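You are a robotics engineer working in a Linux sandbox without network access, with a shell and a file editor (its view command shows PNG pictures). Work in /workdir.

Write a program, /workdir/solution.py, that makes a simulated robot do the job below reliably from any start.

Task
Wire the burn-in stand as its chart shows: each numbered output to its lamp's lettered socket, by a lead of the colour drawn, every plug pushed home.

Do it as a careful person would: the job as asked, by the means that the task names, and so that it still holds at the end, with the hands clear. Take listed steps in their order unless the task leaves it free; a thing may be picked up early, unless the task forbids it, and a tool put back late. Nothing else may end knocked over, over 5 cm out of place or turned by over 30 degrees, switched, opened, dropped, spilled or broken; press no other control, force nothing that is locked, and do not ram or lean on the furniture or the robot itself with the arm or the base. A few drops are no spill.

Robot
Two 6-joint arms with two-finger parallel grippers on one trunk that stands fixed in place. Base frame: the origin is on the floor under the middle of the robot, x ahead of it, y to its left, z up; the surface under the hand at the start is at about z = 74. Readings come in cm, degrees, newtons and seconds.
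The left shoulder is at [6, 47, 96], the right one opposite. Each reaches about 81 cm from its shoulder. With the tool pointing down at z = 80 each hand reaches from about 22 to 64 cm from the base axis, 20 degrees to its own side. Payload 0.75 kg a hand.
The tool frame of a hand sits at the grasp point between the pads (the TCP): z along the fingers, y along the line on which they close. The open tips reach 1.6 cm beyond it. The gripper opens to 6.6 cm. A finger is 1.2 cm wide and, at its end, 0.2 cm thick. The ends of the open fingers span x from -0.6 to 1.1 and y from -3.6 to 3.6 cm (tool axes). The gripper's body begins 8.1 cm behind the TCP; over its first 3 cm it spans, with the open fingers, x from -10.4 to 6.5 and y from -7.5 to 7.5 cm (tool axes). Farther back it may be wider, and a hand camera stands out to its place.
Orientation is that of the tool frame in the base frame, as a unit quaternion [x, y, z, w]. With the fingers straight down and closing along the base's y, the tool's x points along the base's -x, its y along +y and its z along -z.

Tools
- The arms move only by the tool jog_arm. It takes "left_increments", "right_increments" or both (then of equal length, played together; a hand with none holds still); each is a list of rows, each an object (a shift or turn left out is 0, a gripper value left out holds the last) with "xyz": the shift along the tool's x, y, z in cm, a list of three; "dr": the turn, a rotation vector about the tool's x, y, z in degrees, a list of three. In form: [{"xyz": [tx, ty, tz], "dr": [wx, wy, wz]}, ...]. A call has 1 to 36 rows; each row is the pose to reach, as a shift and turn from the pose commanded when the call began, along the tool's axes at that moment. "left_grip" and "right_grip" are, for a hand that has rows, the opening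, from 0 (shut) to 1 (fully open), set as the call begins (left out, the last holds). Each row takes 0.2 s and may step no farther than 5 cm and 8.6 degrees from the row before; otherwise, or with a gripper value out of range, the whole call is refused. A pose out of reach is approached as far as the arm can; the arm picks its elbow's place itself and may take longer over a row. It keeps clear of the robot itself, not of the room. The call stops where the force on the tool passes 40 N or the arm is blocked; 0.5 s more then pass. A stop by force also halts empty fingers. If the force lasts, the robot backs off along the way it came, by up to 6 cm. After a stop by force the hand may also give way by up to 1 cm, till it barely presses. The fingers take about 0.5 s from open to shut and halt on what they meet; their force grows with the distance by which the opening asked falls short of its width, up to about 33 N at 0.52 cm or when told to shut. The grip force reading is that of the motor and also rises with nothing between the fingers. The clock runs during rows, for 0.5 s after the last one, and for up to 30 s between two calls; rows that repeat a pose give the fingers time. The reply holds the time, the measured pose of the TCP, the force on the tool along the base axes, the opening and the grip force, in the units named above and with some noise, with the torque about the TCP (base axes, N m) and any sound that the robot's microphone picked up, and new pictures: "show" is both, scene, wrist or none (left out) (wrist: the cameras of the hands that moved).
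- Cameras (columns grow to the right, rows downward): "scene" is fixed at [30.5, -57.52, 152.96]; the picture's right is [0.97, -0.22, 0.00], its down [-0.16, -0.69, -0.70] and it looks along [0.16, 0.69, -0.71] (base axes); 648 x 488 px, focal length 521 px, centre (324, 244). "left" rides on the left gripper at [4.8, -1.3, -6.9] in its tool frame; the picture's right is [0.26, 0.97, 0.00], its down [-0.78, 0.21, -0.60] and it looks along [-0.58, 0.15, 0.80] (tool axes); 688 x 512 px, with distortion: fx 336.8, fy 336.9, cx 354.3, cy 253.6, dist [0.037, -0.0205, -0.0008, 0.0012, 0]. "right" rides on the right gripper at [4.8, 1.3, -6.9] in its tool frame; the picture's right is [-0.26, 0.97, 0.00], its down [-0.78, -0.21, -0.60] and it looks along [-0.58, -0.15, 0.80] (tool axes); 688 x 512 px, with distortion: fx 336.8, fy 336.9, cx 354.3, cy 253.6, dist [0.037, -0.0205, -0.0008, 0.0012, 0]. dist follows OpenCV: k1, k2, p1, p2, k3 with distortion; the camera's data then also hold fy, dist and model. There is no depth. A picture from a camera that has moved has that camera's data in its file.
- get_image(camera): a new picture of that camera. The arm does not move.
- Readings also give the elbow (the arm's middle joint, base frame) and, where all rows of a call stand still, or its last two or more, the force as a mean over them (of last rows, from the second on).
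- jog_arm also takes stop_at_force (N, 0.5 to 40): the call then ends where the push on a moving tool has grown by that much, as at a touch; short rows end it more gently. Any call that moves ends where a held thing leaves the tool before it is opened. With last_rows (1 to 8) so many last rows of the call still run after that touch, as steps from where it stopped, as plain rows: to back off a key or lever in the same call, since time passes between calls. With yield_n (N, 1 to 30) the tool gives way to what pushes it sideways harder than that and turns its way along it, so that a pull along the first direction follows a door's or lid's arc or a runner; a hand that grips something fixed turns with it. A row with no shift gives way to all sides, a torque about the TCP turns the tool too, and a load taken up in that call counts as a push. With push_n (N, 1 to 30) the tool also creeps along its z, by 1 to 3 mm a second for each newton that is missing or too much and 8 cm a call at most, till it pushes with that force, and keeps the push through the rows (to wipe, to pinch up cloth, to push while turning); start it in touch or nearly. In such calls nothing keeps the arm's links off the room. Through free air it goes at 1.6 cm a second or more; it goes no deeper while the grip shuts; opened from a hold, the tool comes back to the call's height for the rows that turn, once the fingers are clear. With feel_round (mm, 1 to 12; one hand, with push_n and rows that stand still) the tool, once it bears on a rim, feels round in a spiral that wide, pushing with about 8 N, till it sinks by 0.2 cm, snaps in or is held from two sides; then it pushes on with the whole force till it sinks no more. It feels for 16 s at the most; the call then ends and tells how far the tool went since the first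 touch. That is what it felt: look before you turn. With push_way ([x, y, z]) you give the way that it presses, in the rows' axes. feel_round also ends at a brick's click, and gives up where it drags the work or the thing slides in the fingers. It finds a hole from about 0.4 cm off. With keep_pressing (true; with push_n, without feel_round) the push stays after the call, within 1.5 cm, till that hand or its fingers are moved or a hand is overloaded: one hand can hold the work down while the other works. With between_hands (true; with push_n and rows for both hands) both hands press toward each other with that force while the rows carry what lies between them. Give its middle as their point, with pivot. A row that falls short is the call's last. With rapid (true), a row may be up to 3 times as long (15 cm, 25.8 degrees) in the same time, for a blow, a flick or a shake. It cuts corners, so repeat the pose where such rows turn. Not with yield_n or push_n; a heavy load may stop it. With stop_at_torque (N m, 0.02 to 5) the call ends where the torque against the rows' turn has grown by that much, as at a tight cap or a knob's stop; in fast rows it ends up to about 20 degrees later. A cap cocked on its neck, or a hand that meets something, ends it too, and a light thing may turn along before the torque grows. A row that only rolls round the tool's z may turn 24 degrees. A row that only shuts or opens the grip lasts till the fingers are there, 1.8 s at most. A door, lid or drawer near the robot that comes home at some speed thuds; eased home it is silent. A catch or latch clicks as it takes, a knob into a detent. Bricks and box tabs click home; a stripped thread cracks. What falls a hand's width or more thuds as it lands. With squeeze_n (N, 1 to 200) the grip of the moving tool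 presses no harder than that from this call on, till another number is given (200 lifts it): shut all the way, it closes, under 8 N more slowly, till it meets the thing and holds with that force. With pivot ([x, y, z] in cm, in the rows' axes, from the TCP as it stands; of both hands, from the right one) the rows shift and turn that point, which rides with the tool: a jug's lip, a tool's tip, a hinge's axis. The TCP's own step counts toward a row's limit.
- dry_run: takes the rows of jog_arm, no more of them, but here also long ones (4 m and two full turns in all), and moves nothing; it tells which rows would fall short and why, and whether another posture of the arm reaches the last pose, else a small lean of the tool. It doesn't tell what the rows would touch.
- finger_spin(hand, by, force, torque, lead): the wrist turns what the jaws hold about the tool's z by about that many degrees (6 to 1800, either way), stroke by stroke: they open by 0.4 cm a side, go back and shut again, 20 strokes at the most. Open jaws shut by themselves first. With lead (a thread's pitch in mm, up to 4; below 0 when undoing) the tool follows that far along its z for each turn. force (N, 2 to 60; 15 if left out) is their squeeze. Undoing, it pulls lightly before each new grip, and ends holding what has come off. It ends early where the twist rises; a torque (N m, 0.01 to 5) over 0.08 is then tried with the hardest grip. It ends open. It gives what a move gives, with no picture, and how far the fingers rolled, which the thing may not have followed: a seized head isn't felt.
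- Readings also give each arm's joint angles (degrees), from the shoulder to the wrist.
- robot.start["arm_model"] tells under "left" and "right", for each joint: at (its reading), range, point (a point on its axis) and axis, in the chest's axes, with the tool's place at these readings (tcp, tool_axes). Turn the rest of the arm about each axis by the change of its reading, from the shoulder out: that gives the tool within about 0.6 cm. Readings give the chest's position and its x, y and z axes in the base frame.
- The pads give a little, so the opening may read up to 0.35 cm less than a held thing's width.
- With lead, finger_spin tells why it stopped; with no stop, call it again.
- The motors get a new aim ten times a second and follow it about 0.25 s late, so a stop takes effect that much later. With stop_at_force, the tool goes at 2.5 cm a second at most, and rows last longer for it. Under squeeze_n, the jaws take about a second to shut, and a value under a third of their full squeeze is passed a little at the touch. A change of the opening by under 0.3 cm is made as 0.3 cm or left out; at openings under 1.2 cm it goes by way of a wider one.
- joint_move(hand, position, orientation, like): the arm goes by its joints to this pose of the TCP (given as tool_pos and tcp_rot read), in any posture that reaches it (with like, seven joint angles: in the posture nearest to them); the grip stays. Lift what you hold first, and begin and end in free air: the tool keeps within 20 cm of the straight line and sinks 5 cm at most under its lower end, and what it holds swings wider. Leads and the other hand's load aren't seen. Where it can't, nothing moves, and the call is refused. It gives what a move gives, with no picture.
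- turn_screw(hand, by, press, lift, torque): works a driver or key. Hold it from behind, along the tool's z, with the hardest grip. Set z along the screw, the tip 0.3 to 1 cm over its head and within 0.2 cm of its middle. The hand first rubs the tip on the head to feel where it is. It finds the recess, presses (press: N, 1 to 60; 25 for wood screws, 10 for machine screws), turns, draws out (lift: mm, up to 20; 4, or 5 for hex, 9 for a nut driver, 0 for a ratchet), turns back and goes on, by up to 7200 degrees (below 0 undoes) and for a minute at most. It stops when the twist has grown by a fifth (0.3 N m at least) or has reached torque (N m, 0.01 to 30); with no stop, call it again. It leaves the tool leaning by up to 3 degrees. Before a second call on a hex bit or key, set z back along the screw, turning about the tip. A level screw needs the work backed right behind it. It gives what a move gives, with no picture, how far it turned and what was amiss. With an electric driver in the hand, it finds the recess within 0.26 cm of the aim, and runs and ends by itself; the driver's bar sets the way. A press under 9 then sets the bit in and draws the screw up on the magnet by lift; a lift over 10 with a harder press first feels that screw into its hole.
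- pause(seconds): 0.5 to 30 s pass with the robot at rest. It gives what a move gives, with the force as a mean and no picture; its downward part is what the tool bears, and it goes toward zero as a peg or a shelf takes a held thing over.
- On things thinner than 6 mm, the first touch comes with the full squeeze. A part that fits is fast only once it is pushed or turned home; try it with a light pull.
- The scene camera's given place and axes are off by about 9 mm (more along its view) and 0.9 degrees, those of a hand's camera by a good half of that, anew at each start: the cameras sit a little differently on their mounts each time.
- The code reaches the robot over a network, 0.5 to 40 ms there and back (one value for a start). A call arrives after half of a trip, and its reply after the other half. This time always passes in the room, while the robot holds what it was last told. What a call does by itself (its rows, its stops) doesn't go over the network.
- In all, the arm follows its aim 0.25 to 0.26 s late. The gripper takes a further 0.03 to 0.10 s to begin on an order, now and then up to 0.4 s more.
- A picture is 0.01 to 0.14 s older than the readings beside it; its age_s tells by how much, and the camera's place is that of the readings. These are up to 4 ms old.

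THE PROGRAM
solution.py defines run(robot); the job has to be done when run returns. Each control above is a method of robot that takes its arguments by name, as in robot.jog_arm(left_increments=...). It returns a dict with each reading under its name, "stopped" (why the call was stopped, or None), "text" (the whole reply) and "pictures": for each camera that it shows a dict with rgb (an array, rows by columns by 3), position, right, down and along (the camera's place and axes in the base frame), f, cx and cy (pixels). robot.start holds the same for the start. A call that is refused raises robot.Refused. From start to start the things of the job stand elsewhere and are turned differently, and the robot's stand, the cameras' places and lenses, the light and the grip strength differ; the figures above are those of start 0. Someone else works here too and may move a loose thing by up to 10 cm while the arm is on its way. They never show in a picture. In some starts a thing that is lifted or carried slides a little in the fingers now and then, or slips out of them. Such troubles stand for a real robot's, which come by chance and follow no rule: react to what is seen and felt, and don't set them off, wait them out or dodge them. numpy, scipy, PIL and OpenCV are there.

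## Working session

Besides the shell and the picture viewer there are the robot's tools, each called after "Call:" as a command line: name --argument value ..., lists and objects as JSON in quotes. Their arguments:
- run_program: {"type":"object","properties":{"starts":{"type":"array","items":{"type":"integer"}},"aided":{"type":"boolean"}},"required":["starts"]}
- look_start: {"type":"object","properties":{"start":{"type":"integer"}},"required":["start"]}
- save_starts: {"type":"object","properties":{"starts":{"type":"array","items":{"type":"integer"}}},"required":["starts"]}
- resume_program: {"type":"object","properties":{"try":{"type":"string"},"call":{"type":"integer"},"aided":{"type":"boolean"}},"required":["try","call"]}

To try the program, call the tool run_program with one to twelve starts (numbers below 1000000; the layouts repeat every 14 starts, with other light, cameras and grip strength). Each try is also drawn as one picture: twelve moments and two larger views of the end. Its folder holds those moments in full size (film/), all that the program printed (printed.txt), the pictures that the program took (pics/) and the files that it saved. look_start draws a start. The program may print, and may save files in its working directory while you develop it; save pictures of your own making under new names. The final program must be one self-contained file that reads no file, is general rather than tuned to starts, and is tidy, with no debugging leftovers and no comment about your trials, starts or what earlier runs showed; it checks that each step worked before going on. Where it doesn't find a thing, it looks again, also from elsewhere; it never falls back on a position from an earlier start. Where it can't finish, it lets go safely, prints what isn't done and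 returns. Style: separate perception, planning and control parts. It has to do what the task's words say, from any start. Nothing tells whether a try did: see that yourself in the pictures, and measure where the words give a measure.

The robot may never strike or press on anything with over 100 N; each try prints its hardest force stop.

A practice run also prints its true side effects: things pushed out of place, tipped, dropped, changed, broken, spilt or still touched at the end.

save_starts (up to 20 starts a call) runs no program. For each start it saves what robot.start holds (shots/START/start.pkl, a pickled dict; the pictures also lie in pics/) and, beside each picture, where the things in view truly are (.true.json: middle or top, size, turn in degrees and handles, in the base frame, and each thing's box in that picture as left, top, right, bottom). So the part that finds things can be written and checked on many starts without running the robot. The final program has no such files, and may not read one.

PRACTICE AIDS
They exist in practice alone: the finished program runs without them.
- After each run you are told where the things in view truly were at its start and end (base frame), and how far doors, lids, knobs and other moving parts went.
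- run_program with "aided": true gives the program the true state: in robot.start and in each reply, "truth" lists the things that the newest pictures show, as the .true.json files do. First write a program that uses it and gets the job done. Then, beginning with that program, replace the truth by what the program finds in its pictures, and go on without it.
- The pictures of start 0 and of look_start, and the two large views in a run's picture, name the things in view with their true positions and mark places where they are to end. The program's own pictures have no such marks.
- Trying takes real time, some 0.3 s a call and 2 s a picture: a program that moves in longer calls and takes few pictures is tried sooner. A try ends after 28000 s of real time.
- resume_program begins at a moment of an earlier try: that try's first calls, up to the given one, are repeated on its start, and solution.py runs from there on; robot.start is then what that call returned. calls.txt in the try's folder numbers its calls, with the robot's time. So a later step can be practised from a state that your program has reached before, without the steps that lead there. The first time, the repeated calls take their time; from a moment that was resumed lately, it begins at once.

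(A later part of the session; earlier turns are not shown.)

```bash
cd /workdir && grep -v "# dev$" src/c_leads.py | sed -n '1,44p;94,480p'
```

```text
# ---------------------------------------------------------------- perception: plugs and cords

# A cord that is traced at a lower cost than this is beyond doubt.
SURE = 12.0
STRIDE = 0.75
# What looks less like a plug than the first value is only taken for one where a lead is missing; above the second it surely is one.
FAINT, DISTINCT = 0.55, 0.7


def ramp(value, low, high):
    return np.clip((value - low) / (high - low), 0, 1).astype(np.float32)


def colour_maps(rgb):
    """Four maps from 0 to 255: red, yellow, black, and clear (not hidden by a gripper)."""
    red, green, blue = np.moveaxis(cv2.GaussianBlur(rgb.astype(np.float32), (0, 0), 0.6), 2, 0)
    total = red + green + blue + 10
    redness, yellowness = (red - green) / total, (green - blue) / total
    warm = ramp(redness + yellowness, 0.16, 0.34)
    glared = ramp(redness + yellowness, 0.09, 0.15) * (warm < 1) * cv2.morphologyEx(warm, cv2.MORPH_CLOSE, np.ones((51, 51), np.uint8))
    warm = np.maximum(warm, cv2.morphologyEx(glared, cv2.MORPH_OPEN, np.ones((5, 5), np.uint8)))
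    yellow = ramp(yellowness - 0.45 * redness, 0.03, 0.09)
    black = ramp(cv2.GaussianBlur(redness, (0, 0), 1.0), -0.10, -0.05) * (1 - warm) * ramp(total, 260, 190)
    hidden = cv2.morphologyEx((black > 0.5).astype(np.uint8), cv2.MORPH_OPEN, np.ones((9, 9), np.uint8))
    clear = np.maximum(1 - cv2.dilate(hidden, np.ones((3, 3), np.uint8)), warm > 0.9)
    return np.round(255 * np.dstack([warm * (1 - yellow), warm * yellow, black, clear])).astype(np.uint8)


def evidence(views, points):
    """How well the pictures bear out red, yellow and black at points in space, and how many pictures see each."""
    flat = np.reshape(points, (-1, 3))
    grid = np.resize(flat, (-(-len(flat) // 1000), 1000, 3))
    hits, seen = np.zeros((2, len(flat), 3), np.float32)
    for view in views:
        values = view.sample(view.maps, grid).reshape(-1, 4)[:len(flat)] / np.float32(255)
        hits += values[:, :3]
        seen[:, :2] += values[:, 3:] * (1 - 0.7 * values[:, 1::-1])
        seen[:, 2] += np.maximum(values[:, 2], values[:, 3])
    share = np.clip((hits + 0.05) / (seen + 0.15), 0, 1)
    return share.reshape(np.shape(points)), seen[:, :2].max(1).reshape(np.shape(points)[:-1])


    distance = np.where(beyond.max(1) > 0, np.sqrt((beyond ** 2 + past ** 2).min(1)), beyond.max(1))
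    return distance * apply(inverse(view.pose), frame[:3, 3])[2] / view.matrix[0, 0]


def body_distance(view, frame, pixels):
    """Signed distance of pixels from the part of a plug's body that its boot leaves in sight."""
    distance = outline_distance(view, frame, BODY_CORE, pixels) - BODY_BEVEL
    if apply(inverse(frame), view.pose[:3, 3])[0] < -BODY_HALF[0]:
        distance = np.maximum(distance, -outline_distance(view, frame, BOOT, pixels))
    return distance


def body_samples(view, colour, frame, band):
    """Pixels on and around a plug's body, with their colour values and weights."""
    centre, depth = view.project(frame[:3, 3]), apply(inverse(view.pose), frame[:3, 3])[2]
    if np.isnan(centre).any() or depth < 4:
        return None
    scale = view.matrix[0, 0] / depth
    reach, stride = int((2.0 + band) * scale), max(1, int(0.07 * scale))
    pixels = np.mgrid[-reach:reach + 1:stride, -reach:reach + 1:stride].reshape(2, -1).T + centre.astype(int)
    pixels = pixels[((pixels >= 0) & (pixels < view.rgb.shape[1::-1])).all(1)]
    pixels = pixels[outline_distance(view, frame, BODY_CORE, pixels) < band]
    values = view.maps[pixels[:, 1], pixels[:, 0]] / 255
    weights = values[:, 3] * (1 - 0.8 * values[:, 2])
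    if weights.sum() < 30:
        return None
    weights[outline_distance(view, frame, BOOT, pixels) < 0.15] = 1
    weights *= (1 - values[:, 1 - colour]) * (outline_distance(view, frame, CORD_START, pixels) > 0)
    return view, pixels.astype(float), values[:, colour], weights * stride / scale


def fit_body(views, colour, frame, spread, edgewise=False):
    """Fits a plug's body to its outlines. spread: how far it may shift and turn, along and about the frame's axes.

    Returns the pose, how well the outlines match (0 to 1) and the area that was compared.
    """
    spread, step, roll = np.asarray(spread, float), np.zeros(6), pose(turn([45 * edgewise, 0, 0]))
    match = area = 0.0

    def placed(values):
        return frame @ pose(turn(values[3:] * spread[3:]), values[:3] * spread[:3]) @ roll

    for band in (0.8, 0.3):
        samples = [s for s in (body_samples(view, colour, placed(step), band) for view in views) if s is not None]
        if not samples:
            return frame, 0.0, 0.0
        seen, weights = (np.concatenate([s[n] for s in samples]) for n in (2, 3))

        def drawn(values):
            distance = np.concatenate([body_distance(s[0], placed(values), s[1]) for s in samples])
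            return 0.5 - 0.5 * np.tanh(distance / (0.2 * band))

        def residuals(values):
            return np.r_[(drawn(values) - seen) * weights / 0.04, values]

        step = least_squares(residuals, step, xtol=1e-3, ftol=1e-3, max_nfev=15).x
        model = drawn(step)
        area = model @ weights ** 2
        match = np.minimum(model, seen) @ weights ** 2 / max(np.maximum(model, seen) @ weights ** 2, 1e-6)
    return placed(step) @ inverse(roll), match, area


def blanked(views, plugs):
    """Copies of the pictures in which the bodies of these plugs count as out of sight."""
    copies = [copy(view) for view in views]
    for view, original in zip(copies, views):
        outlines = [view.project(apply(plug.frame, BODY_CORNERS)) for plug in plugs]
        view.maps = original.maps.copy()
        for outline in outlines:
            if not np.isnan(outline).any():
                cv2.fillConvexPoly(view.maps, cv2.convexHull(np.round(outline).astype(np.int32)), (0, 0, 0, 0))
    return copies


def neighbours(plug, plugs):
    """The other plugs of its colour that lie close to a plug."""
    return [other for other in plugs if other is not plug and other.colour == plug.colour and other.quality > FAINT
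            and np.linalg.norm(other.centre - plug.centre) < 3.0]


def look_closely(views, colour, frame, table):
    """Where a plug is that was last seen with this frame, lying flat or on an edge, and how well that matches."""
    fits = [fit_body(views, colour, frame, [0.5, 0.5, 0.2, 3, 4, 6], edgewise) for edgewise in (False, True)]
    if len(views) > 1 and all(np.linalg.norm((fit[0] - frame)[:3, 3]) > 0.35 for fit in fits):
        fits = [fit_body(views[-1:], colour, frame, [0.5, 0.5, 0.02, 3, 4, 6])]
    seen, match, _ = max(fits, key=lambda fit: fit[1] - 0.002 * np.linalg.norm(difference(fit[0], frame)[3:]))
    sight = seen[:3, 3] - views[-1].pose[:3, 3]
    return shifted(seen, sight / sight[2] * max(0, table + BODY_HALF[2] - 0.1 - seen[2, 3])), match


def plug_likeness(views, colour, frames):
    """How much the pictures look like a plug at each pose: a body with a black boot and then a cord behind it."""
    body = [(x, y, 0) for x in (-1, -0.5, 0, 0.5, 1) for y in (-0.4, 0, 0.4)]
    flanks = [(x, y, 0) for x in (-0.8, 0, 0.8) for y in (-1.15, 1.15)]
    ends = [(x, y, 0) for x in (-1.9, 1.9) for y in (-0.45, 0, 0.45)]
    cord = [(x, y, z) for x in (-2.7, -3.2) for y in (-0.25, 0, 0.25) for z in (-0.2, 0.2)]
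    axis = [(x, 0, 0) for x in (-1.9, -1.6, 1.6, 1.9)]
    points = np.einsum("nij,mj->nmi", frames[:, :3, :3], body + flanks + ends + cord + axis) + frames[:, None, :3, 3]
    share = evidence(views, points)[0]
    body, flanks, ends, cord = np.split(share[:, :-4, colour], np.cumsum([len(body), len(flanks), len(ends)]), axis=1)
    boot, pin = share[:, -4:, 2].reshape(-1, 2, 2).mean(2).T
    return (body.mean(1) - 0.3 * flanks.mean(1) - 0.4 * ends.mean(1) - 0.3 * (1 - cord.reshape(-1, 2, 6).max(2).mean(1))
            - 0.25 * (1 - boot) - 0.3 * np.maximum(0, pin - boot))


def find_plugs(views, low, high, known, least_likeness=0.45):
    """The plugs in a box of space whose floor is the table, besides the known ones; the clearest first."""
    levels = low[2] + np.array([0.7, 1.4, 2.2, 3.0, 3.8, 4.7, 5.6, 6.5, 7.6, 8.8])
    grid = np.stack(np.meshgrid(np.arange(low[0], high[0], 0.33), np.arange(low[1], high[1], 0.33), levels, indexing="ij"), -1)
    share, seen = evidence(views, grid)
    handicap = 0.01 * (grid[..., 2] - low[2]) + 0.3 * (seen < 1.5) * (grid[..., 2] > low[2] + 2)
    tries = np.array([pose(plug_rotation(heading), [x, y, 0]) for heading in range(0, 360, 15)
                      for x in (-0.7, -0.35, 0, 0.35, 0.7) for y in (-0.7, -0.35, 0, 0.35, 0.7)])
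    found = []
    for colour in range(len(COLOURS)):
        solid = ndimage.uniform_filter(share[..., colour], (3, 3, 1)) + 0.3 * ndimage.uniform_filter(share[..., colour], (7, 7, 1))
        solid -= handicap
        peaks = (solid > 0.88) & (solid == ndimage.maximum_filter(solid, (5, 5, 3)))
        for spot in grid[peaks][np.argsort(-solid[peaks])][:60]:
            if any(np.linalg.norm(spot - plug.centre) < 1.2 and plug.quality > DISTINCT for plug in found + known):
                continue
            frames = pose(position=spot) @ tries
            likeness = plug_likeness(views, colour, frames)
            if likeness.max() < least_likeness:
                continue
            aloft = spot[2] > low[2] + 1.6
            frame, match, area = fit_body(views, colour, frames[likeness.argmax()], [0.6, 0.6, 0.4, 5, 30 if aloft else 8, 15])
            quality = np.clip(plug_likeness(views, colour, frame[None])[0], match - 0.28, match)
            if quality > 0.35 and area > 1.5:
                found.append(Plug(colour, frame, quality))
    plugs = list(known)
    for plug in sorted(found, key=lambda p: -p.quality):
        apart = all(np.linalg.norm(plug.centre - other.centre) > 1.2 for other in plugs)
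        if apart and own_sightings(views, plug, plugs) >= (2 if plug.centre[2] > low[2] + 2 else 1):
            plugs.append(plug)
    return plugs[len(known):]


def find_more_plugs(views, low, high, known, found):
    """Searches again without the plugs that are clear, as one may lie against another; gives these and the new ones."""
    clear = [plug for plug in found if plug.quality > FAINT]
    plugs = clear + find_plugs(blanked(views, known + clear), low, high, known + clear, 0.3)
    for plug in plugs:
        if neighbours(plug, plugs):
            plug.frame = fit_body(blanked(views, neighbours(plug, plugs)), plug.colour, plug.frame, [0.4, 0.4, 0.3, 5, 8, 12])[0]
    return plugs


def own_sightings(views, plug, others):
    """In how many pictures a plug shows where none of the others does."""
    count = 0
    for view in views:
        pixel = view.project(plug.centre[None])
        if view.sample(view.maps, plug.centre[None, None])[0, 0, plug.colour] > 127:
            count += all(outline_distance(view, other.frame, BODY_CORE, pixel)[0] > 0 for other in others)
    return count


def doubles_back(paths):
    """Which of the paths end by running back along their own track."""
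    steps = unit(np.diff(paths, axis=1))
    near = np.linalg.norm((paths[:, 1:] - paths[:, -1:]) * [1, 1, 0.4], axis=2) < 0.55
    return (near & ((steps * steps[:, -1:]).sum(2) < -0.8)).any(1)


def trace_cord(views, plug, ends, table):
    """Follows a plug's cord by a beam search. Gives the cost and the way to each of the ends, and of the best stub of each length."""
    beam = 250
    turns = np.radians([(a, b) for a in (-58, -38, -24, -11, 0, 11, 24, 38, 58) for b in (-28, -12, 0, 12, 28)]
                       + [(a, b) for a in (-30, 0, 30) for b in (-52, 52)])
    bend_cost = (turns ** 2).sum(1) * 1.5
    paths = np.array([[apply(plug.frame, [BOOT_END, y, z])] for y in (-0.2, 0, 0.2) for z in (-0.3, 0, 0.3)])
    ways, costs = np.tile(-plug.frame[:3, 0], (len(paths), 1)), np.zeros(len(paths))
    best, stubs = [(np.inf, None)] * len(ends), []
    for count in range(1, int((CORD_LENGTH + 3) / STRIDE)):
        across = unit(np.cross([0.01, 0, 1], ways))
        new_ways = unit(ways[:, None] + np.tan(turns[:, :1]) * across[:, None] + np.tan(turns[:, 1:]) * np.cross(ways, across)[:, None])
        spots = paths[:, None, -1] + STRIDE * new_ways
        height = spots[..., 2] - table
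        new_costs = (costs[:, None] + bend_cost - np.log(0.1 + 0.9 * evidence(views, spots)[0][..., plug.colour])
                     + 0.01 * height + 5 * ((height < -0.1) | (height > 10.5))).ravel()
        spots, new_ways = spots.reshape(-1, 3), new_ways.reshape(-1, 3)
        order = np.argsort(new_costs)[:beam * 12]
        cells = np.round(np.column_stack([spots[order] / [0.35, 0.35, 0.5], new_ways[order] * 2.5])).astype(np.int64)
        kept = order[np.sort(np.unique(cells @ 1021 ** np.arange(6), return_index=True)[1])[:beam]]
        paths = np.concatenate([paths[kept // len(turns)], spots[kept, None]], 1)
        ways, costs = new_ways[kept], new_costs[kept] + 1.5 * doubles_back(paths)
        if count * STRIDE < CORD_LENGTH:
            stubs.append((costs.min(), paths[costs.argmin()]))
        for n, end in enumerate(ends):
            gap = end.tail - paths[:, -1]
            along = gap @ end.frame[:3, 0]
            aside = np.linalg.norm(gap - along[:, None] * end.frame[:3, 0], axis=1)
            total = (costs + (aside / 0.45) ** 2 + 4 * (1 - ways @ end.frame[:3, 0]) + 99 * ((along < 0) | (along > 2 * STRIDE))
                     + ((count * STRIDE + along - CORD_LENGTH) / 0.8) ** 2)
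            if total.min() < best[n][0]:
                best[n] = total.min(), np.vstack([paths[total.argmin()], end.tail])
    return best, stubs


def bridged(stubs, other_stubs):
    """The cost and the way of a cord that is traced from both ends, with a stretch out of sight between them."""
    best = np.inf, None
    for (cost, first), (other_cost, second) in itertools.product(stubs, other_stubs):
        rest = CORD_LENGTH - STRIDE * (len(first) + len(second) - 2)
        total = cost + other_cost + 2 * SURE + 1.5 * rest
        if total < best[0] and np.linalg.norm(first[-1] - second[-1]) < rest:
            best = total, np.vstack([first, np.linspace(first[-1], second[-1], int(rest / STRIDE) + 1)[1:-1], second[::-1]])
    return best


def pairings(items):
    """All ways to pair up some of the items."""
    if len(items) < 2:
        yield []
        return
    yield from pairings(items[1:])
    for n in range(1, len(items)):
        for rest in pairings(items[1:n] + items[n + 1:]):
            yield [(items[0], items[n])] + rest


def may_pair(plug, other):
    return plug is not other and (plug.line == other.line or not (plug.proven or other.proven))


def pair_plugs(views, plugs, table, counts):
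    """Gives each plug the mate and the cord that best explain the pictures. counts: the plugs there are of each colour."""
    for colour, count in enumerate(counts):
        group = [plug for plug in plugs if plug.colour == colour][:count + 2]
        links, stubs = {pair: (np.inf, None) for pair in itertools.permutations(group, 2)}, {}
        for plug in group:
            ends = [end for end in group if may_pair(plug, end)]
            if all(links[end, plug][0] > 10 for end in ends):
                traces, stubs[plug] = trace_cord(views, plug, ends, table)
                links.update(zip([(plug, end) for end in ends], traces))
        for a, b in itertools.combinations(stubs, 2):
            if may_pair(a, b):
                links[a, b] = min(links[a, b], bridged(stubs[a], stubs[b]), key=lambda link: link[0])
        worth = 70 if len(group) == count else 45
        gains = {(a, b): worth - min(links[a, b][0], links[b, a][0]) for a, b in links}
        gains.update({(a, b): max(gains[a, b] + 15, 1) for a, b in links if partner_of(a, group) is b and gains[a, b] > -np.inf})
        for a, b in max(pairings(group), key=lambda pairs: sum(sorted(gains[pair] for pair in pairs)[-count // 2:])):
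            if links[b, a][0] < links[a, b][0]:
                a, b = b, a
            join(views, a, b, *links[a, b])


def join(views, plug, mate, doubt, cord):
    cord = centred_cord(views, plug.colour, cord)
    plug.mate, plug.cord, plug.doubt = mate, cord, doubt
    mate.mate, mate.cord, mate.doubt = plug, cord[::-1], doubt


def without_surplus(plugs, counts):
    """Leaves out loose plugs without a mate where all leads of their colour are accounted for."""
    paired = Counter(plug.colour for plug in plugs if plug.mate is not None)
    return [plug for plug in plugs if plug.mate is not None or plug.socket is not None or paired[plug.colour] < counts[plug.colour]]


def hidden_plugs(views, plugs, faint, table, counts):
    """Where leads are missing, presumes a plug at the far end of a cord that has no mate, or of a faint plug's cord."""
    added = []
    for colour, count in enumerate(counts):
        group = [plug for plug in plugs if plug.colour == colour]
        single = [plug for plug in group if plug.mate is None and partner_of(plug, plugs) is None]
        missing = max(0, count - len(group) + len(single)) // 2
        for plug in (single + [plug for plug in faint if plug.colour == colour])[:missing]:
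            doubt, cord = trace_cord(views, plug, [], table)[1][-1]
            rotation = plug_rotation(heading_of(cord[-1] - cord[-3]))
            mate = Plug(colour, pose(rotation, cord[-1] - BOOT_END * rotation[:, 0]), quality=0.0)
            join(views, plug, mate, doubt + 2 * SURE, cord)
            added += [mate] if plug in single else [plug, mate]
    return added


def centred_cord(views, colour, cord):
    """A traced cord, with each point moved to the middle of what the pictures show there."""
    ways = unit(np.gradient(cord, axis=0))
    across = unit(np.cross([0.01, 0, 1], ways))
    steps = np.mgrid[-0.4:0.41:0.1, -0.7:0.71:0.1].reshape(2, -1).T
    offsets = steps[:, :1] * across[:, None] + steps[:, 1:] * np.cross(ways, across)[:, None]
    weights = evidence(views, cord[:, None] + offsets)[0][..., colour] ** 8 + 1e-9
    centres = cord + (weights[..., None] * offsets).sum(1) / weights.sum(1, keepdims=True)
    return ndimage.gaussian_filter1d(centres, 0.8, axis=0, mode="nearest")


def lead_line(plug):
    """Points along a whole lead, from this plug's pin to its mate's."""
    return np.vstack([apply(plug.frame, [[PIN_TIP, 0, 0], [0, 0, 0]]), plug.cord, apply(plug.mate.frame, [[0, 0, 0], [PIN_TIP, 0, 0]])])


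def winding(plug):
    """How far a lead turns to the left on its way from its other pin to this plug's."""
    points = lead_line(plug)[::-1]
    steps = np.diff(np.vstack([points[:2], points[3:-3:2], points[-2:]]), axis=0)
    return wrap(np.diff(heading_of(steps.T))).sum()


def times_covered(views, plug, other):
    """At how many places the other plug's lead lies over this plug's half of its own."""
    first, second = lead_line(plug)[:len(plug.cord) // 2 + 3], lead_line(other)
    a, b = np.diff(first, axis=0)[:, None], np.diff(second, axis=0)[None]
    gap = second[None, :-1] - first[:-1, None]

    def cross(u, v):
        return u[..., 0] * v[..., 1] - u[..., 1] * v[..., 0]

    shares = np.array([cross(gap, b), cross(gap, a)]) / (cross(a, b) + 1e-9)
    count = 0
    for i, j in np.argwhere(((shares >= 0) & (shares < 1)).all(0)):
        rise = second[max(j - 3, 0):j + 5, 2].mean() - first[max(i - 3, 0):i + 5, 2].mean()
        if plug.colour != other.colour and abs(rise) < 1.2:
            spot = first[i] + shares[0, i, j] * a[i, 0] + [0, 0, rise / 2]
            share = evidence(views, spot + np.outer([-0.2, 0, 0.2], [0, 0, 1]))[0].mean(0)
            rise = share[other.colour] - share[plug.colour]
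        count += rise > 0.1
    return count


def mark_covered(views, plugs):
    """Notes for each loose plug how many loose leads lie over it, and whether it lies within the loop of a wired one that does."""
    leads = [plug for n, plug in enumerate(plugs) if plug.mate in plugs[n:]]
    for plug in plugs:
        for lead in leads if plug.socket is None and plug.mate is not None else ():
            if lead not in (plug, plug.mate) and times_covered(views, plug, lead):
                if lead.socket is None or lead.mate.socket is None:
                    plug.covered += 1
                elif cv2.pointPolygonTest(lead_line(lead)[:, :2].astype(np.float32), plug.centre[:2].tolist(), False) > 0:
                    plug.trapped = True


def standing_out(views, colour, home):
    """How far a plug seems to stand out from this pose in its socket: 0 if it is hidden, inf if it isn't there."""
    frame, match, area = fit_body(views, colour, home, [0.5, 0.15, 0.15, 20, 3, 3])
    if area < 2:
        return 0.0
    shift = (inverse(home) @ frame)[:3, 3]
    return -shift[0] if match > 0.5 and np.linalg.norm(shift[1:]) < 0.9 else np.inf


def partner_of(plug, plugs):
    """The other seated plug of a seated plug's line of the chart, or None."""
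    return next((other for other in plugs if other.line is not None and other.line == plug.line and other is not plug), None)


def is_miswired(plug, plugs):
    """Whether the cord of a seated plug surely leads elsewhere than the chart allows."""
    partner = partner_of(plug, plugs)
    astray = plug.socket is not None and plug.doubt < SURE - 3 and plug.mate is not partner
    return astray and (partner is not None or plug.mate.socket is not None)


def read_chart(views, stand):
    """The chart's lines as (output, lamp, colour), or None if they can't all be made out."""
    heights = np.linspace(CHART_HEIGHTS[0], CHART_HEIGHTS[-1], 30)
    places = ((COLUMNS - 1) / 2 - np.arange(COLUMNS)) * CHART_PITCH
    lines = np.zeros((COLUMNS, COLUMNS, len(heights), 3))
    share = np.interp(heights, CHART_HEIGHTS, (0, 0, 1, 1))
    lines[..., 1], lines[..., 2] = places[:, None, None] * (1 - share) + places[None, :, None] * share, heights
    best = None
    for shift in itertools.product((-1, -0.5, 0, 0.5, 1), (-0.6, -0.3, 0, 0.3, 0.6), (-0.6, 0, 0.6)):
        chart = stand @ pose(turn([0, CHART_TILT, 0]), CHART_ORIGIN + shift)
        share, seen = evidence(views, apply(chart, lines))
        scores = (share[..., :2] * np.minimum(seen, 1)[..., None]).mean(2)
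        outputs, lamps = linear_sum_assignment(-scores.max(2))
        drawn = scores[outputs, lamps]
        if best is None or drawn.max(1).sum() > best[0].max(1).sum():
            best = drawn, outputs, lamps
    drawn, outputs, lamps = best
    if drawn.max(1).min() < 0.6:
        return None
    return [(int(output), int(lamp), int(colour)) for output, lamp, colour in zip(outputs, lamps, drawn.argmax(1))]


def socket_shift(view, stand, socket):
    """How far, along the stand's face, a picture shows a socket from where it is expected; zero if it is hidden."""
    dots = view.dots
    if len(dots) == 0:
        return np.zeros(3)
    mouth, rays = apply(stand, socket_point(*socket)), view.rays(dots[:, :2])
    depths = (mouth - view.pose[:3, 3]) @ stand[:3, 0] / (rays @ stand[:3, 0])
    shifts = view.pose[:3, 3] + depths[:, None] * rays - mouth
    bores = 2 * dots[:, 2] * depths / view.matrix[0, 0]
    misses = np.linalg.norm(shifts, axis=1) + 9 * (np.abs(bores / SOCKET_BORE - 1) > 0.3)
    return shifts[misses.argmin()] if misses.min() < 0.7 else np.zeros(3)
```

```bash
cd /workdir && cp -r src old/src_020 && cp solution.py old/solution_020_final.py && md5sum solution.py
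```

```text
d3b2db01af3f1268e2c95e0c5f8c6527  solution.py
```

Call:
run_program --starts '[70,71,72,73,74,75,76,77,78,79,80,81]'

```text
start 70: the program ran to its end; ended at 2504 s after 908 calls; force stops 0; side effects: none; picture: runs/020_start70/film.png
truly, at the start (base frame, cm): red lead middle [30.0, 19.2, 74.3]; red plug middle [39.2, 21.5, 74.6], turned -90.0 degrees; red plug middle [39.2, 16.9, 74.6], turned -90.0 degrees; yellow lead middle [26.1, 29.4, 74.3]; yellow plug middle [35.5, 31.0, 74.6], turned -94.0 degrees; yellow plug middle [35.2, 26.4, 74.6], turned -94.0 degrees; yellow lead middle [29.3, -17.2, 74.4]; yellow plug middle [38.4, -14.8, 74.7], turned -90.0 degrees; yellow plug middle [38.7, -19.5, 74.6], turned -91.0 degrees; red lead middle [28.6, 37.7, 74.3]; red plug middle [35.4, 44.4, 74.6], turned -59.0 degrees; red plug middle [37.7, 40.5, 74.6], turned -59.0 degrees; yellow lead middle [35.9, 14.0, 74.3]; yellow plug middle [45.5, 15.9, 74.6], turned -102.0 degrees; yellow plug middle [44.6, 11.4, 74.6], turned -102.0 degrees; red lead middle [33.3, 1.1, 74.3]
truly, at the end (base frame, cm): red lead middle [44.8, 0.4, 78.7]; red plug middle [49.2, 10.7, 77.0], turned -90.0 degrees; red plug middle [55.2, -7.3, 82.8], turned -90.0 degrees; yellow lead middle [45.1, 36.3, 77.4]; yellow plug middle [55.2, 37.8, 82.8], turned -91.0 degrees; yellow plug middle [49.2, 28.7, 77.0], turned -90.0 degrees; yellow lead middle [43.9, -18.6, 79.1]; yellow plug middle [55.2, -16.2, 82.8], turned -90.0 degrees; yellow plug middle [49.2, -25.2, 77.0], turned -90.0 degrees; red lead middle [44.7, 27.5, 79.1]; red plug middle [49.2, 37.7, 77.0], turned -89.0 degrees; red plug middle [55.2, 19.7, 82.8], turned -90.0 degrees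; yellow lead middle [44.2, 26.2, 78.3]; yellow plug middle [55.2, 28.8, 82.8], turned -90.0 degrees; yellow plug middle [49.2, 19.8, 77.0], turned -90.0 degrees; red lead middle [44.8, 0.2, 77.6]

start 71: the program ran to its end; ended at 2466 s after 886 calls; force stops 0; side effects: none; picture: runs/020_start71/film.png
truly, at the start (base frame, cm): red lead middle [31.7, 24.8, 74.3]; red plug middle [41.5, 23.3, 74.6], turned -127.0 degrees; red plug middle [38.7, 19.6, 74.6], turned -127.0 degrees; yellow lead middle [28.9, 30.2, 74.3]; yellow plug middle [38.3, 32.1, 74.6], turned -93.0 degrees; yellow plug middle [38.1, 27.5, 74.6], turned -93.0 degrees; yellow lead middle [32.8, -20.6, 74.3]; yellow plug middle [41.8, -17.2, 74.6], turned -83.0 degrees; yellow plug middle [42.3, -21.8, 74.6], turned -83.0 degrees; red lead middle [37.5, 45.6, 74.3]; red plug middle [46.9, 44.3, 74.6], turned -112.0 degrees; red plug middle [45.2, 40.0, 74.6], turned -112.0 degrees; yellow lead middle [28.6, 14.1, 74.3]; yellow plug middle [38.0, 15.3, 74.6], turned -96.0 degrees; yellow plug middle [37.5, 10.8, 74.6], turned -96.0 degrees; red lead middle [36.1, 6.8, 74.3]
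truly, at the end (base frame, cm): red lead middle [45.1, 0.0, 78.4]; red plug middle [49.2, 10.7, 77.0], turned -90.0 degrees; red plug middle [55.2, -7.2, 82.8], turned -91.0 degrees; yellow lead middle [45.0, 36.4, 77.8]; yellow plug middle [55.1, 37.8, 82.9], turned -90.0 degrees; yellow plug middle [49.2, 28.8, 77.0], turned -90.0 degrees; yellow lead middle [45.3, -17.7, 77.4]; yellow plug middle [55.2, -16.2, 82.8], turned -91.0 degrees; red lead middle [44.7, 27.4, 79.4]; red plug middle [49.1, 37.7, 77.0], turned -88.0 degrees; red plug middle [55.2, 19.7, 82.8], turned -90.0 degrees; yellow lead middle [44.1, 26.5, 78.6]; yellow plug middle [55.1, 28.7, 82.8], turned -89.0 degrees; yellow plug middle [49.2, 19.7, 77.0], turned -90.0 degrees; red lead middle [44.9, 0.2, 77.7]; red plug middle [55.2, 1.8, 82.8], turned -92.0 degrees

start 72: the program ran to its end; ended at 2568 s after 897 calls; force stops 0; side effects: none; picture: runs/020_start72/film.png
truly, at the start (base frame, cm): red lead middle [27.9, 20.6, 74.6]; red plug middle [37.5, 20.4, 74.8], turned -103.0 degrees; red plug middle [36.0, 15.8, 74.6], turned -107.0 degrees; yellow lead middle [34.3, 26.0, 74.4]; yellow plug middle [42.5, 31.1, 74.6], turned -70.0 degrees; yellow plug middle [43.6, 26.6, 74.6], turned -72.0 degrees; yellow lead middle [32.7, -21.8, 74.3]; yellow plug middle [40.7, -16.9, 74.6], turned -73.0 degrees; yellow plug middle [42.3, -21.2, 74.6], turned -77.0 degrees; red lead middle [27.8, 34.3, 74.3]; red plug middle [35.1, 40.3, 74.6], turned -65.0 degrees; red plug middle [37.1, 36.2, 74.6], turned -65.0 degrees; yellow lead middle [36.2, 20.3, 74.4]; yellow plug middle [45.4, 21.4, 74.7], turned -99.0 degrees; yellow plug middle [45.4, 16.8, 74.6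], turned -98.0 degrees; red lead middle [36.3, 12.0, 74.3]
truly, at the end (base frame, cm): red lead middle [44.8, 0.4, 78.8]; red plug middle [49.2, 10.7, 77.0], turned -90.0 degrees; red plug middle [55.2, -7.3, 82.8], turned -89.0 degrees; yellow lead middle [44.8, 35.8, 77.3]; yellow plug middle [55.1, 37.8, 82.8], turned -91.0 degrees; yellow plug middle [49.2, 28.8, 77.0], turned -90.0 degrees; yellow lead middle [43.9, -18.7, 78.8]; yellow plug middle [55.2, -16.2, 82.8], turned -90.0 degrees; yellow plug middle [49.1, -25.3, 77.0], turned -89.0 degrees; red lead middle [44.7, 27.5, 79.2]; red plug middle [49.1, 37.7, 77.0], turned -90.0 degrees; red plug middle [55.2, 19.8, 82.8], turned -90.0 degrees; yellow lead middle [44.3, 26.6, 78.0]; yellow plug middle [55.2, 28.8, 82.8], turned -90.0 degrees; yellow plug middle [49.2, 19.7, 77.0], turned -90.0 degrees; red lead middle [44.9, 0.2, 77.5]

start 73: the program ran to its end; ended at 3366 s after 1107 calls; force stops 0; side effects: none; picture: runs/020_start73/film.png
truly, at the start (base frame, cm): red lead middle [33.3, 16.0, 74.4]; red plug middle [40.4, 22.3, 74.6], turned -63.0 degrees; red plug middle [42.6, 18.3, 74.6], turned -62.0 degrees; yellow lead middle [29.1, 33.6, 74.3]; yellow plug middle [38.3, 31.4, 74.6], turned -117.0 degrees; yellow plug middle [36.2, 27.3, 74.6], turned -117.0 degrees; yellow lead middle [30.5, -16.2, 74.5]; yellow plug middle [40.0, -15.9, 74.6], turned -104.0 degrees; yellow plug middle [38.8, -21.2, 74.8], turned -109.0 degrees; red lead middle [26.6, 42.1, 74.3]; red plug middle [36.2, 41.8, 74.6], turned -106.0 degrees; red plug middle [34.9, 37.4, 74.6], turned -106.0 degrees; yellow lead middle [33.1, 11.9, 74.4]; yellow plug middle [42.3, 13.7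, 74.7], turned -94.0 degrees; yellow plug middle [42.3, 9.1, 74.6], turned -93.0 degrees; red lead middle [27.5, -0.9, 74.5]
truly, at the end (base frame, cm): red lead middle [44.9, 0.3, 79.2]; red plug middle [49.2, 10.7, 77.0], turned -90.0 degrees; red plug middle [55.2, -7.3, 82.8], turned -89.0 degrees; yellow lead middle [45.1, 32.2, 78.6]; yellow plug middle [55.2, 37.7, 82.8], turned -90.0 degrees; yellow plug middle [49.2, 28.7, 77.0], turned 124.0 degrees; yellow lead middle [45.0, -17.7, 77.5]; yellow plug middle [55.2, -16.2, 82.8], turned -91.0 degrees; yellow plug middle [49.1, -25.2, 77.0], turned -90.0 degrees; red lead middle [44.9, 27.8, 79.0]; red plug middle [49.0, 37.7, 77.0], turned -88.0 degrees; red plug middle [55.2, 19.8, 82.8], turned -91.0 degrees; yellow lead middle [44.2, 23.9, 80.2]; yellow plug middle [55.2, 28.8, 82.8], turned 90.0 degrees; red lead middle [45.5, -2.0, 80.4]; red plug middle [55.2, 1.7, 82.8], turned 92.0 degrees

start 74: the program ran to its end; ended at 2133 s after 755 calls; force stops 0; side effects: none; picture: runs/020_start74/film.png
truly, at the start (base frame, cm): red lead middle [28.1, 23.9, 74.3]; red plug middle [37.6, 23.2, 74.6], turned -108.0 degrees; red plug middle [36.2, 18.9, 74.6], turned -108.0 degrees; yellow lead middle [33.3, 29.8, 74.3]; yellow plug middle [41.9, 34.0, 74.6], turned -78.0 degrees; yellow plug middle [42.8, 29.5, 74.6], turned -78.0 degrees; yellow lead middle [32.0, -18.5, 74.3]; yellow plug middle [41.1, -15.7, 74.6], turned -87.0 degrees; yellow plug middle [41.3, -20.3, 74.6], turned -87.0 degrees; red lead middle [34.6, 37.2, 74.3]; red plug middle [42.3, 42.8, 74.6], turned -68.0 degrees; red plug middle [44.0, 38.5, 74.6], turned -68.0 degrees; yellow lead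 middle [35.9, 9.3, 74.3]; yellow plug middle [44.2, 13.3, 74.6], turned -73.0 degrees; yellow plug middle [45.6, 8.9, 74.6], turned -73.0 degrees; red lead middle [27.7, 4.2, 74.4]
truly, at the end (base frame, cm): red lead middle [44.8, 0.4, 78.9]; red plug middle [49.2, 10.7, 77.0], turned -90.0 degrees; red plug middle [55.2, -7.3, 82.8], turned -90.0 degrees; yellow lead middle [46.3, 37.0, 77.3]; yellow plug middle [55.2, 37.7, 82.8], turned -90.0 degrees; yellow plug middle [49.2, 28.8, 77.0], turned -90.0 degrees; yellow lead middle [45.8, -17.5, 77.4]; yellow plug middle [55.2, -16.3, 82.8], turned -90.0 degrees; yellow plug middle [49.2, -25.2, 77.0], turned -91.0 degrees; red lead middle [44.8, 27.5, 78.9]; red plug middle [49.2, 37.7, 77.0], turned -90.0 degrees; red plug middle [55.2, 19.7, 82.8], turned -90.0 degrees; yellow lead middle [44.4, 27.4, 79.5]; yellow plug middle [55.2, 28.7, 82.8], turned -90.0 degrees; yellow plug middle [49.2, 19.8, 77.0], turned -90.0 degrees; red lead middle [44.8, 0.2, 77.6]

start 75: the program ran to its end; ended at 2306 s after 835 calls; force stops 0; side effects: none; picture: runs/020_start75/film.png
truly, at the start (base frame, cm): red lead middle [26.0, 19.7, 74.3]; red plug middle [35.5, 21.1, 74.6], turned -96.0 degrees; red plug middle [35.0, 16.5, 74.6], turned -96.0 degrees; yellow lead middle [30.4, 30.8, 75.6]; yellow plug middle [39.1, 32.2, 74.6], turned -109.0 degrees; yellow plug middle [37.6, 27.8, 74.6], turned -109.0 degrees; yellow lead middle [35.7, -17.1, 74.3]; yellow plug middle [44.9, -14.7, 74.6], turned -90.0 degrees; yellow plug middle [45.0, -19.3, 74.6], turned -90.0 degrees; red lead middle [23.7, 32.9, 74.3]; red plug middle [30.2, 39.8, 74.6], turned -57.0 degrees; red plug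 middle [32.7, 36.0, 74.7], turned -58.0 degrees; yellow lead middle [27.9, 8.3, 74.3]; yellow plug middle [36.5, 12.4, 74.6], turned -79.0 degrees; yellow plug middle [37.4, 7.9, 74.6], turned -79.0 degrees; red lead middle [36.5, 6.0, 74.3]
truly, at the end (base frame, cm): red lead middle [44.6, 0.6, 79.4]; red plug middle [49.2, 10.8, 77.0], turned -90.0 degrees; red plug middle [55.2, -7.2, 82.8], turned -90.0 degrees; yellow lead middle [46.2, 35.7, 79.0]; yellow plug middle [55.1, 37.8, 82.8], turned -89.0 degrees; yellow plug middle [49.2, 28.8, 77.0], turned -91.0 degrees; yellow lead middle [45.6, -17.7, 77.5]; yellow plug middle [55.2, -16.2, 82.8], turned -90.0 degrees; yellow plug middle [49.2, -25.2, 77.0], turned -90.0 degrees; red lead middle [44.6, 27.3, 80.1]; red plug middle [49.0, 37.7, 77.0], turned -87.0 degrees; red plug middle [55.2, 19.8, 82.8], turned -90.0 degrees; yellow lead middle [44.0, 26.6, 78.8]; yellow plug middle [55.1, 28.8, 82.8], turned -90.0 degrees; yellow plug middle [49.1, 19.8, 76.9], turned -90.0 degrees; red lead middle [44.2, -1.9, 78.6]

start 76: the program ran to its end; ended at 2668 s after 910 calls; force stops 1, the hardest at 40 N; side effects: none; picture: runs/020_start76/film.png
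truly, at the start (base frame, cm): red lead middle [30.0, 10.2, 74.3]; red plug middle [39.2, 8.0, 74.6], turned -119.0 degrees; red plug middle [37.1, 3.9, 74.6], turned -118.0 degrees; yellow lead middle [27.3, 16.1, 74.4]; yellow plug middle [36.9, 16.7, 74.6], turned -98.0 degrees; yellow plug middle [36.0, 12.2, 74.7], turned -101.0 degrees; yellow lead middle [34.9, -34.7, 74.4]; yellow plug middle [44.9, -31.9, 74.6], turned -86.0 degrees; yellow plug middle [43.3, -36.5, 74.6], turned -81.0 degrees; red lead middle [36.3, 24.8, 74.3]; red plug middle [42.2, 32.3, 74.6], turned -53.0 degrees; red plug middle [45.0, 28.6, 74.6], turned -53.0 degrees; yellow lead middle [34.5, 1.7, 74.3]; yellow plug middle [44.1, -0.1, 74.6], turned -121.0 degrees; yellow plug middle [41.7, -4.1, 74.6], turned -121.0 degrees; red lead middle [35.7, -18.7, 74.4]
truly, at the end (base frame, cm): red lead middle [45.2, -14.9, 78.4]; red plug middle [49.2, -4.3, 77.0], turned 91.0 degrees; red plug middle [55.2, -22.2, 82.8], turned -91.0 degrees; yellow lead middle [44.8, 21.3, 77.9]; yellow plug middle [55.1, 22.8, 82.8], turned -92.0 degrees; yellow plug middle [49.1, 13.8, 77.0], turned -91.0 degrees; yellow lead middle [46.0, -33.6, 81.6]; yellow plug middle [55.2, -31.2, 82.9], turned 89.0 degrees; yellow plug middle [49.1, -40.4, 77.0], turned 94.0 degrees; red lead middle [44.7, 12.7, 79.1]; red plug middle [49.2, 22.7, 77.0], turned -90.0 degrees; red plug middle [55.1, 4.8, 82.8], turned -93.0 degrees; yellow lead middle [44.1, 11.1, 78.4]; yellow plug middle [55.1, 13.7, 82.8], turned -90.0 degrees; yellow plug middle [49.2, 4.8, 77.0], turned -90.0 degrees; red lead middle [46.1, -14.0, 77.2]

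start 77: the program ran to its end; ended at 2866 s after 1026 calls; force stops 0; side effects: none; picture: runs/020_start77/film.png
truly, at the start (base frame, cm): red lead middle [29.3, 23.5, 74.4]; red plug middle [38.4, 20.7, 74.6], turned -122.0 degrees; red plug middle [36.0, 16.6, 74.7], turned -124.0 degrees; yellow lead middle [32.7, 33.5, 74.3]; yellow plug middle [42.2, 32.8, 74.6], turned -108.0 degrees; yellow plug middle [40.7, 28.4, 74.6], turned -108.0 degrees; yellow lead middle [28.3, -22.3, 74.3]; yellow plug middle [36.5, -17.4, 74.6], turned -73.0 degrees; yellow plug middle [37.8, -21.8, 74.6], turned -73.0 degrees; red lead middle [32.5, 44.7, 74.3]; red plug middle [42.1, 44.8, 74.6], turned -103.0 degrees; red plug middle [41.0, 40.3, 74.6], turned -103.0 degrees; yellow lead middle [34.0, 16.0, 74.3]; yellow plug middle [43.4, 15.1, 74.6], turned -112.0 degrees; yellow plug middle [41.9, 10.7, 74.6], turned -110.0 degrees; red lead middle [31.5, 5.1, 74.3]
truly, at the end (base frame, cm): red lead middle [45.7, -0.4, 79.4]; red plug middle [49.2, 10.7, 77.0], turned -54.0 degrees; red plug middle [55.2, -7.3, 82.8], turned 91.0 degrees; yellow lead middle [45.0, 36.5, 77.8]; yellow plug middle [55.1, 37.8, 82.8], turned -91.0 degrees; yellow plug middle [49.2, 28.8, 77.0], turned -91.0 degrees; yellow lead middle [45.2, -17.7, 77.4]; yellow plug middle [55.2, -16.2, 82.8], turned -91.0 degrees; red lead middle [45.8, 28.4, 81.5]; red plug middle [49.2, 37.7, 77.0], turned -90.0 degrees; red plug middle [55.2, 19.7, 82.8], turned 90.0 degrees; yellow lead middle [44.4, 26.6, 78.0]; yellow plug middle [55.2, 28.7, 82.8], turned -90.0 degrees; yellow plug middle [49.2, 19.8, 77.0], turned -90.0 degrees; red lead middle [44.9, 0.2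, 77.6]; red plug middle [55.2, 1.8, 82.8], turned -91.0 degrees

start 78: the program ran to its end; ended at 2628 s after 967 calls; force stops 2, the hardest at 40 N; side effects: none; picture: runs/020_start78/film.png
truly, at the start (base frame, cm): red lead middle [29.5, -3.1, 74.3]; red plug middle [36.9, 2.8, 74.6], turned -65.0 degrees; red plug middle [38.8, -1.3, 74.6], turned -65.0 degrees; yellow lead middle [36.6, 8.2, 74.3]; yellow plug middle [44.3, 13.8, 74.6], turned -68.0 degrees; yellow plug middle [46.0, 9.5, 74.6], turned -68.0 degrees; yellow lead middle [27.4, -40.5, 74.4]; yellow plug middle [35.5, -35.7, 74.6], turned -70.0 degrees; yellow plug middle [36.3, -38.1, 74.6], turned -62.0 degrees; red lead middle [34.9, 22.2, 74.3]; red plug middle [44.0, 25.1, 74.6], turned -86.0 degrees; red plug middle [44.3, 20.5, 74.6], turned -86.0 degrees; yellow lead middle [32.2, -9.3, 74.3]; yellow plug middle [41.3, -6.5, 74.6], turned -87.0 degrees; yellow plug middle [41.5, -11.1, 74.6], turned -87.0 degrees; red lead middle [36.9, -18.6, 74.3]
truly, at the end (base frame, cm): red lead middle [44.8, -19.6, 78.9]; red plug middle [49.2, -9.3, 77.0], turned -89.0 degrees; red plug middle [55.2, -27.2, 82.9], turned -90.0 degrees; yellow lead middle [44.8, 16.4, 77.8]; yellow plug middle [55.1, 17.8, 82.8], turned -92.0 degrees; yellow plug middle [49.2, 8.8, 77.0], turned -91.0 degrees; yellow lead middle [43.9, -38.9, 78.9]; yellow plug middle [55.1, -36.2, 82.8], turned -91.0 degrees; yellow plug middle [49.1, -45.3, 77.1], turned -88.0 degrees; red lead middle [44.8, 7.4, 79.1]; red plug middle [55.2, -0.3, 82.8], turned -90.0 degrees; yellow lead middle [44.2, 7.1, 79.9]; yellow plug middle [55.2, 8.7, 82.8], turned -90.0 degrees; yellow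 plug middle [49.1, -0.3, 77.0], turned -90.0 degrees; red lead middle [44.9, -19.8, 77.6]; red plug middle [55.2, -18.2, 82.8], turned -91.0 degrees

start 79: the program ran to its end; ended at 2183 s after 791 calls; force stops 0; side effects: none; picture: runs/020_start79/film.png
truly, at the start (base frame, cm): red lead middle [24.2, 14.9, 74.3]; red plug middle [32.9, 18.7, 74.6], turned -80.0 degrees; red plug middle [33.7, 14.2, 74.6], turned -80.0 degrees; yellow lead middle [26.7, 30.8, 74.3]; yellow plug middle [36.1, 29.3, 74.6], turned -113.0 degrees; yellow plug middle [34.3, 25.0, 74.6], turned -113.0 degrees; yellow lead middle [31.7, -26.3, 74.3]; yellow plug middle [39.6, -20.9, 74.6], turned -70.0 degrees; yellow plug middle [41.2, -25.3, 74.6], turned -70.0 degrees; red lead middle [30.6, 41.8, 74.3]; red plug middle [40.0, 43.7, 74.6], turned -93.0 degrees; red plug middle [39.8, 39.1, 74.6], turned -93.0 degrees; yellow lead middle [25.7, 8.4, 74.3]; yellow plug middle [35.2, 8.9, 74.6], turned -101.0 degrees; yellow plug middle [34.4, 4.4, 74.6], turned -101.0 degrees; red lead middle [24.8, -2.3, 74.3]
truly, at the end (base frame, cm): red lead middle [39.8, -4.5, 79.0]; red plug middle [44.2, 5.7, 77.0], turned -90.0 degrees; red plug middle [50.2, -12.3, 82.8], turned -90.0 degrees; yellow lead middle [39.9, 31.3, 77.8]; yellow plug middle [50.1, 32.8, 82.9], turned -91.0 degrees; yellow plug middle [44.1, 23.7, 77.0], turned -90.0 degrees; yellow lead middle [40.2, -22.8, 77.6]; yellow plug middle [44.2, -30.2, 77.0], turned -90.0 degrees; red lead middle [39.7, 22.5, 79.2]; red plug middle [44.2, 32.7, 77.0], turned -90.0 degrees; red plug middle [50.2, 14.8, 82.8], turned -91.0 degrees; yellow lead middle [39.2, 22.1, 79.9]; yellow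 plug middle [50.1, 23.7, 82.8], turned -90.0 degrees; yellow plug middle [44.2, 14.8, 77.0], turned -90.0 degrees; red lead middle [39.9, -4.8, 77.6]; red plug middle [50.2, -3.2, 82.8], turned -91.0 degrees

start 80: the program ran to its end; ended at 2443 s after 881 calls; force stops 0; side effects: none; picture: runs/020_start80/film.png
truly, at the start (base frame, cm): red lead middle [31.0, 19.9, 74.3]; red plug middle [39.9, 23.4, 74.6], turned -82.0 degrees; red plug middle [40.5, 18.9, 74.6], turned -82.0 degrees; yellow lead middle [31.0, 33.7, 74.3]; yellow plug middle [40.5, 33.1, 74.6], turned -108.0 degrees; yellow plug middle [39.1, 28.7, 74.6], turned -108.0 degrees; yellow lead middle [26.7, -14.9, 74.3]; yellow plug middle [36.1, -16.5, 74.6], turned -114.0 degrees; yellow plug middle [34.2, -20.7, 74.6], turned -114.0 degrees; red lead middle [29.2, 43.7, 74.3]; red plug middle [38.8, 43.6, 74.6], turned -105.0 degrees; red plug middle [37.6, 39.2, 74.6], turned -105.0 degrees; yellow lead middle [34.2, 9.6, 74.3]; yellow plug middle [43.1, 12.9, 74.6], turned -84.0 degrees; yellow plug middle [43.6, 8.3, 74.6], turned -84.0 degrees; red lead middle [29.1, -1.2, 74.3]
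truly, at the end (base frame, cm): red lead middle [44.8, 0.4, 78.8]; red plug middle [49.1, 10.7, 77.0], turned -89.0 degrees; red plug middle [55.2, -7.3, 82.8], turned -90.0 degrees; yellow lead middle [45.1, 36.3, 77.5]; yellow plug middle [55.2, 37.8, 82.8], turned -90.0 degrees; yellow plug middle [49.2, 28.8, 77.0], turned -90.0 degrees; yellow lead middle [45.1, -17.7, 77.7]; yellow plug middle [55.2, -16.3, 82.9], turned -90.0 degrees; yellow plug middle [49.2, -25.2, 77.0], turned -90.0 degrees; red lead middle [44.5, 28.1, 80.4]; red plug middle [49.2, 37.7, 77.0], turned -90.0 degrees; red plug middle [55.2, 19.8, 82.8], turned -91.0 degrees; yellow lead middle [44.5, 26.9, 79.7]; yellow plug middle [55.2, 28.7, 82.8], turned -90.0 degrees; yellow plug middle [49.2, 19.8, 77.0], turned -90.0 degrees; red lead middle [45.0, 0.4, 77.5]

start 81: the program ran to its end; ended at 2103 s after 757 calls; force stops 0; side effects: none; picture: runs/020_start81/film.png
truly, at the start (base frame, cm): red lead middle [32.1, -0.3, 74.3]; red plug middle [41.4, 1.7, 74.6], turned -92.0 degrees; red plug middle [41.2, -2.9, 74.6], turned -92.0 degrees; yellow lead middle [36.1, 14.3, 74.3]; yellow plug middle [45.6, 12.8, 74.6], turned -116.0 degrees; yellow plug middle [43.6, 8.7, 74.6], turned -116.0 degrees; yellow lead middle [27.7, -43.3, 74.3]; yellow plug middle [34.2, -36.4, 74.6], turned -58.0 degrees; yellow plug middle [36.7, -40.3, 74.6], turned -58.0 degrees; red lead middle [28.4, 23.4, 74.3]; red plug middle [37.8, 22.4, 74.6], turned -110.0 degrees; red plug middle [36.3, 18.1, 74.6], turned -110.0 degrees; yellow lead middle [34.3, -6.6, 74.3]; yellow plug middle [43.9, -7.0, 74.6], turned -106.0 degrees; yellow plug middle [42.6, -11.4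, 74.6], turned -106.0 degrees; red lead middle [30.1, -16.2, 74.3]
truly, at the end (base frame, cm): red lead middle [44.8, -19.6, 78.8]; red plug middle [49.2, -9.3, 77.0], turned -89.0 degrees; red plug middle [55.2, -27.2, 82.8], turned -90.0 degrees; yellow lead middle [44.8, 16.1, 77.7]; yellow plug middle [55.2, 17.8, 82.8], turned -91.0 degrees; yellow plug middle [49.2, 8.7, 77.0], turned -90.0 degrees; yellow lead middle [43.9, -38.7, 78.9]; yellow plug middle [55.2, -36.2, 82.8], turned -90.0 degrees; yellow plug middle [49.1, -45.3, 77.0], turned -89.0 degrees; red lead middle [44.6, 7.6, 79.3]; red plug middle [49.2, 17.7, 77.0], turned -89.0 degrees; red plug middle [55.2, -0.2, 82.8], turned -92.0 degrees; yellow lead middle [44.2, 6.6, 78.4]; yellow plug middle [55.2, 8.7, 82.8], turned -89.0 degrees; yellow plug middle [49.2, -0.2, 77.0], turned -90.0 degrees; red lead middle [45.0, -19.8, 77.5]
```

```bash
cd /workdir && for s in 70 71 72 73 74 75 76 77 78 79 80 81; do echo "== $s: $(cat runs/020_start$s/printed.txt 2>/dev/null | head -5)"; done; ls runs/020_start73 runs/020_start73/film; ls runs/020_start73/pics | tail -5; tail -5 runs/020_start73/calls.txt
```

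```text
== 70: 
== 71: 
== 72: 
== 73: 
== 74: 
== 75: 
== 76: 
== 77: 
== 78: 
== 79: 
== 80: 
== 81: 
runs/020_start73:
calls.txt
film
film.png
pics
printed.txt
solution.py

runs/020_start73/film:
00_0s.png
01_47s.png
02_141s.png
03_266s.png
04_518s.png
05_817s.png
06_1122s.png
07_1390s.png
08_1907s.png
09_2360s.png
10_3087s.png
11_3366s.png
985_left.png
989_left.json
989_left.png
990_left.json
990_left.png
1103 3343.6 s jog_arm
1104 3346.0 s jog_arm
1105 3348.5 s jog_arm
1106 3351.1 s jog_arm
1107 3366.2 s jog_arm
```

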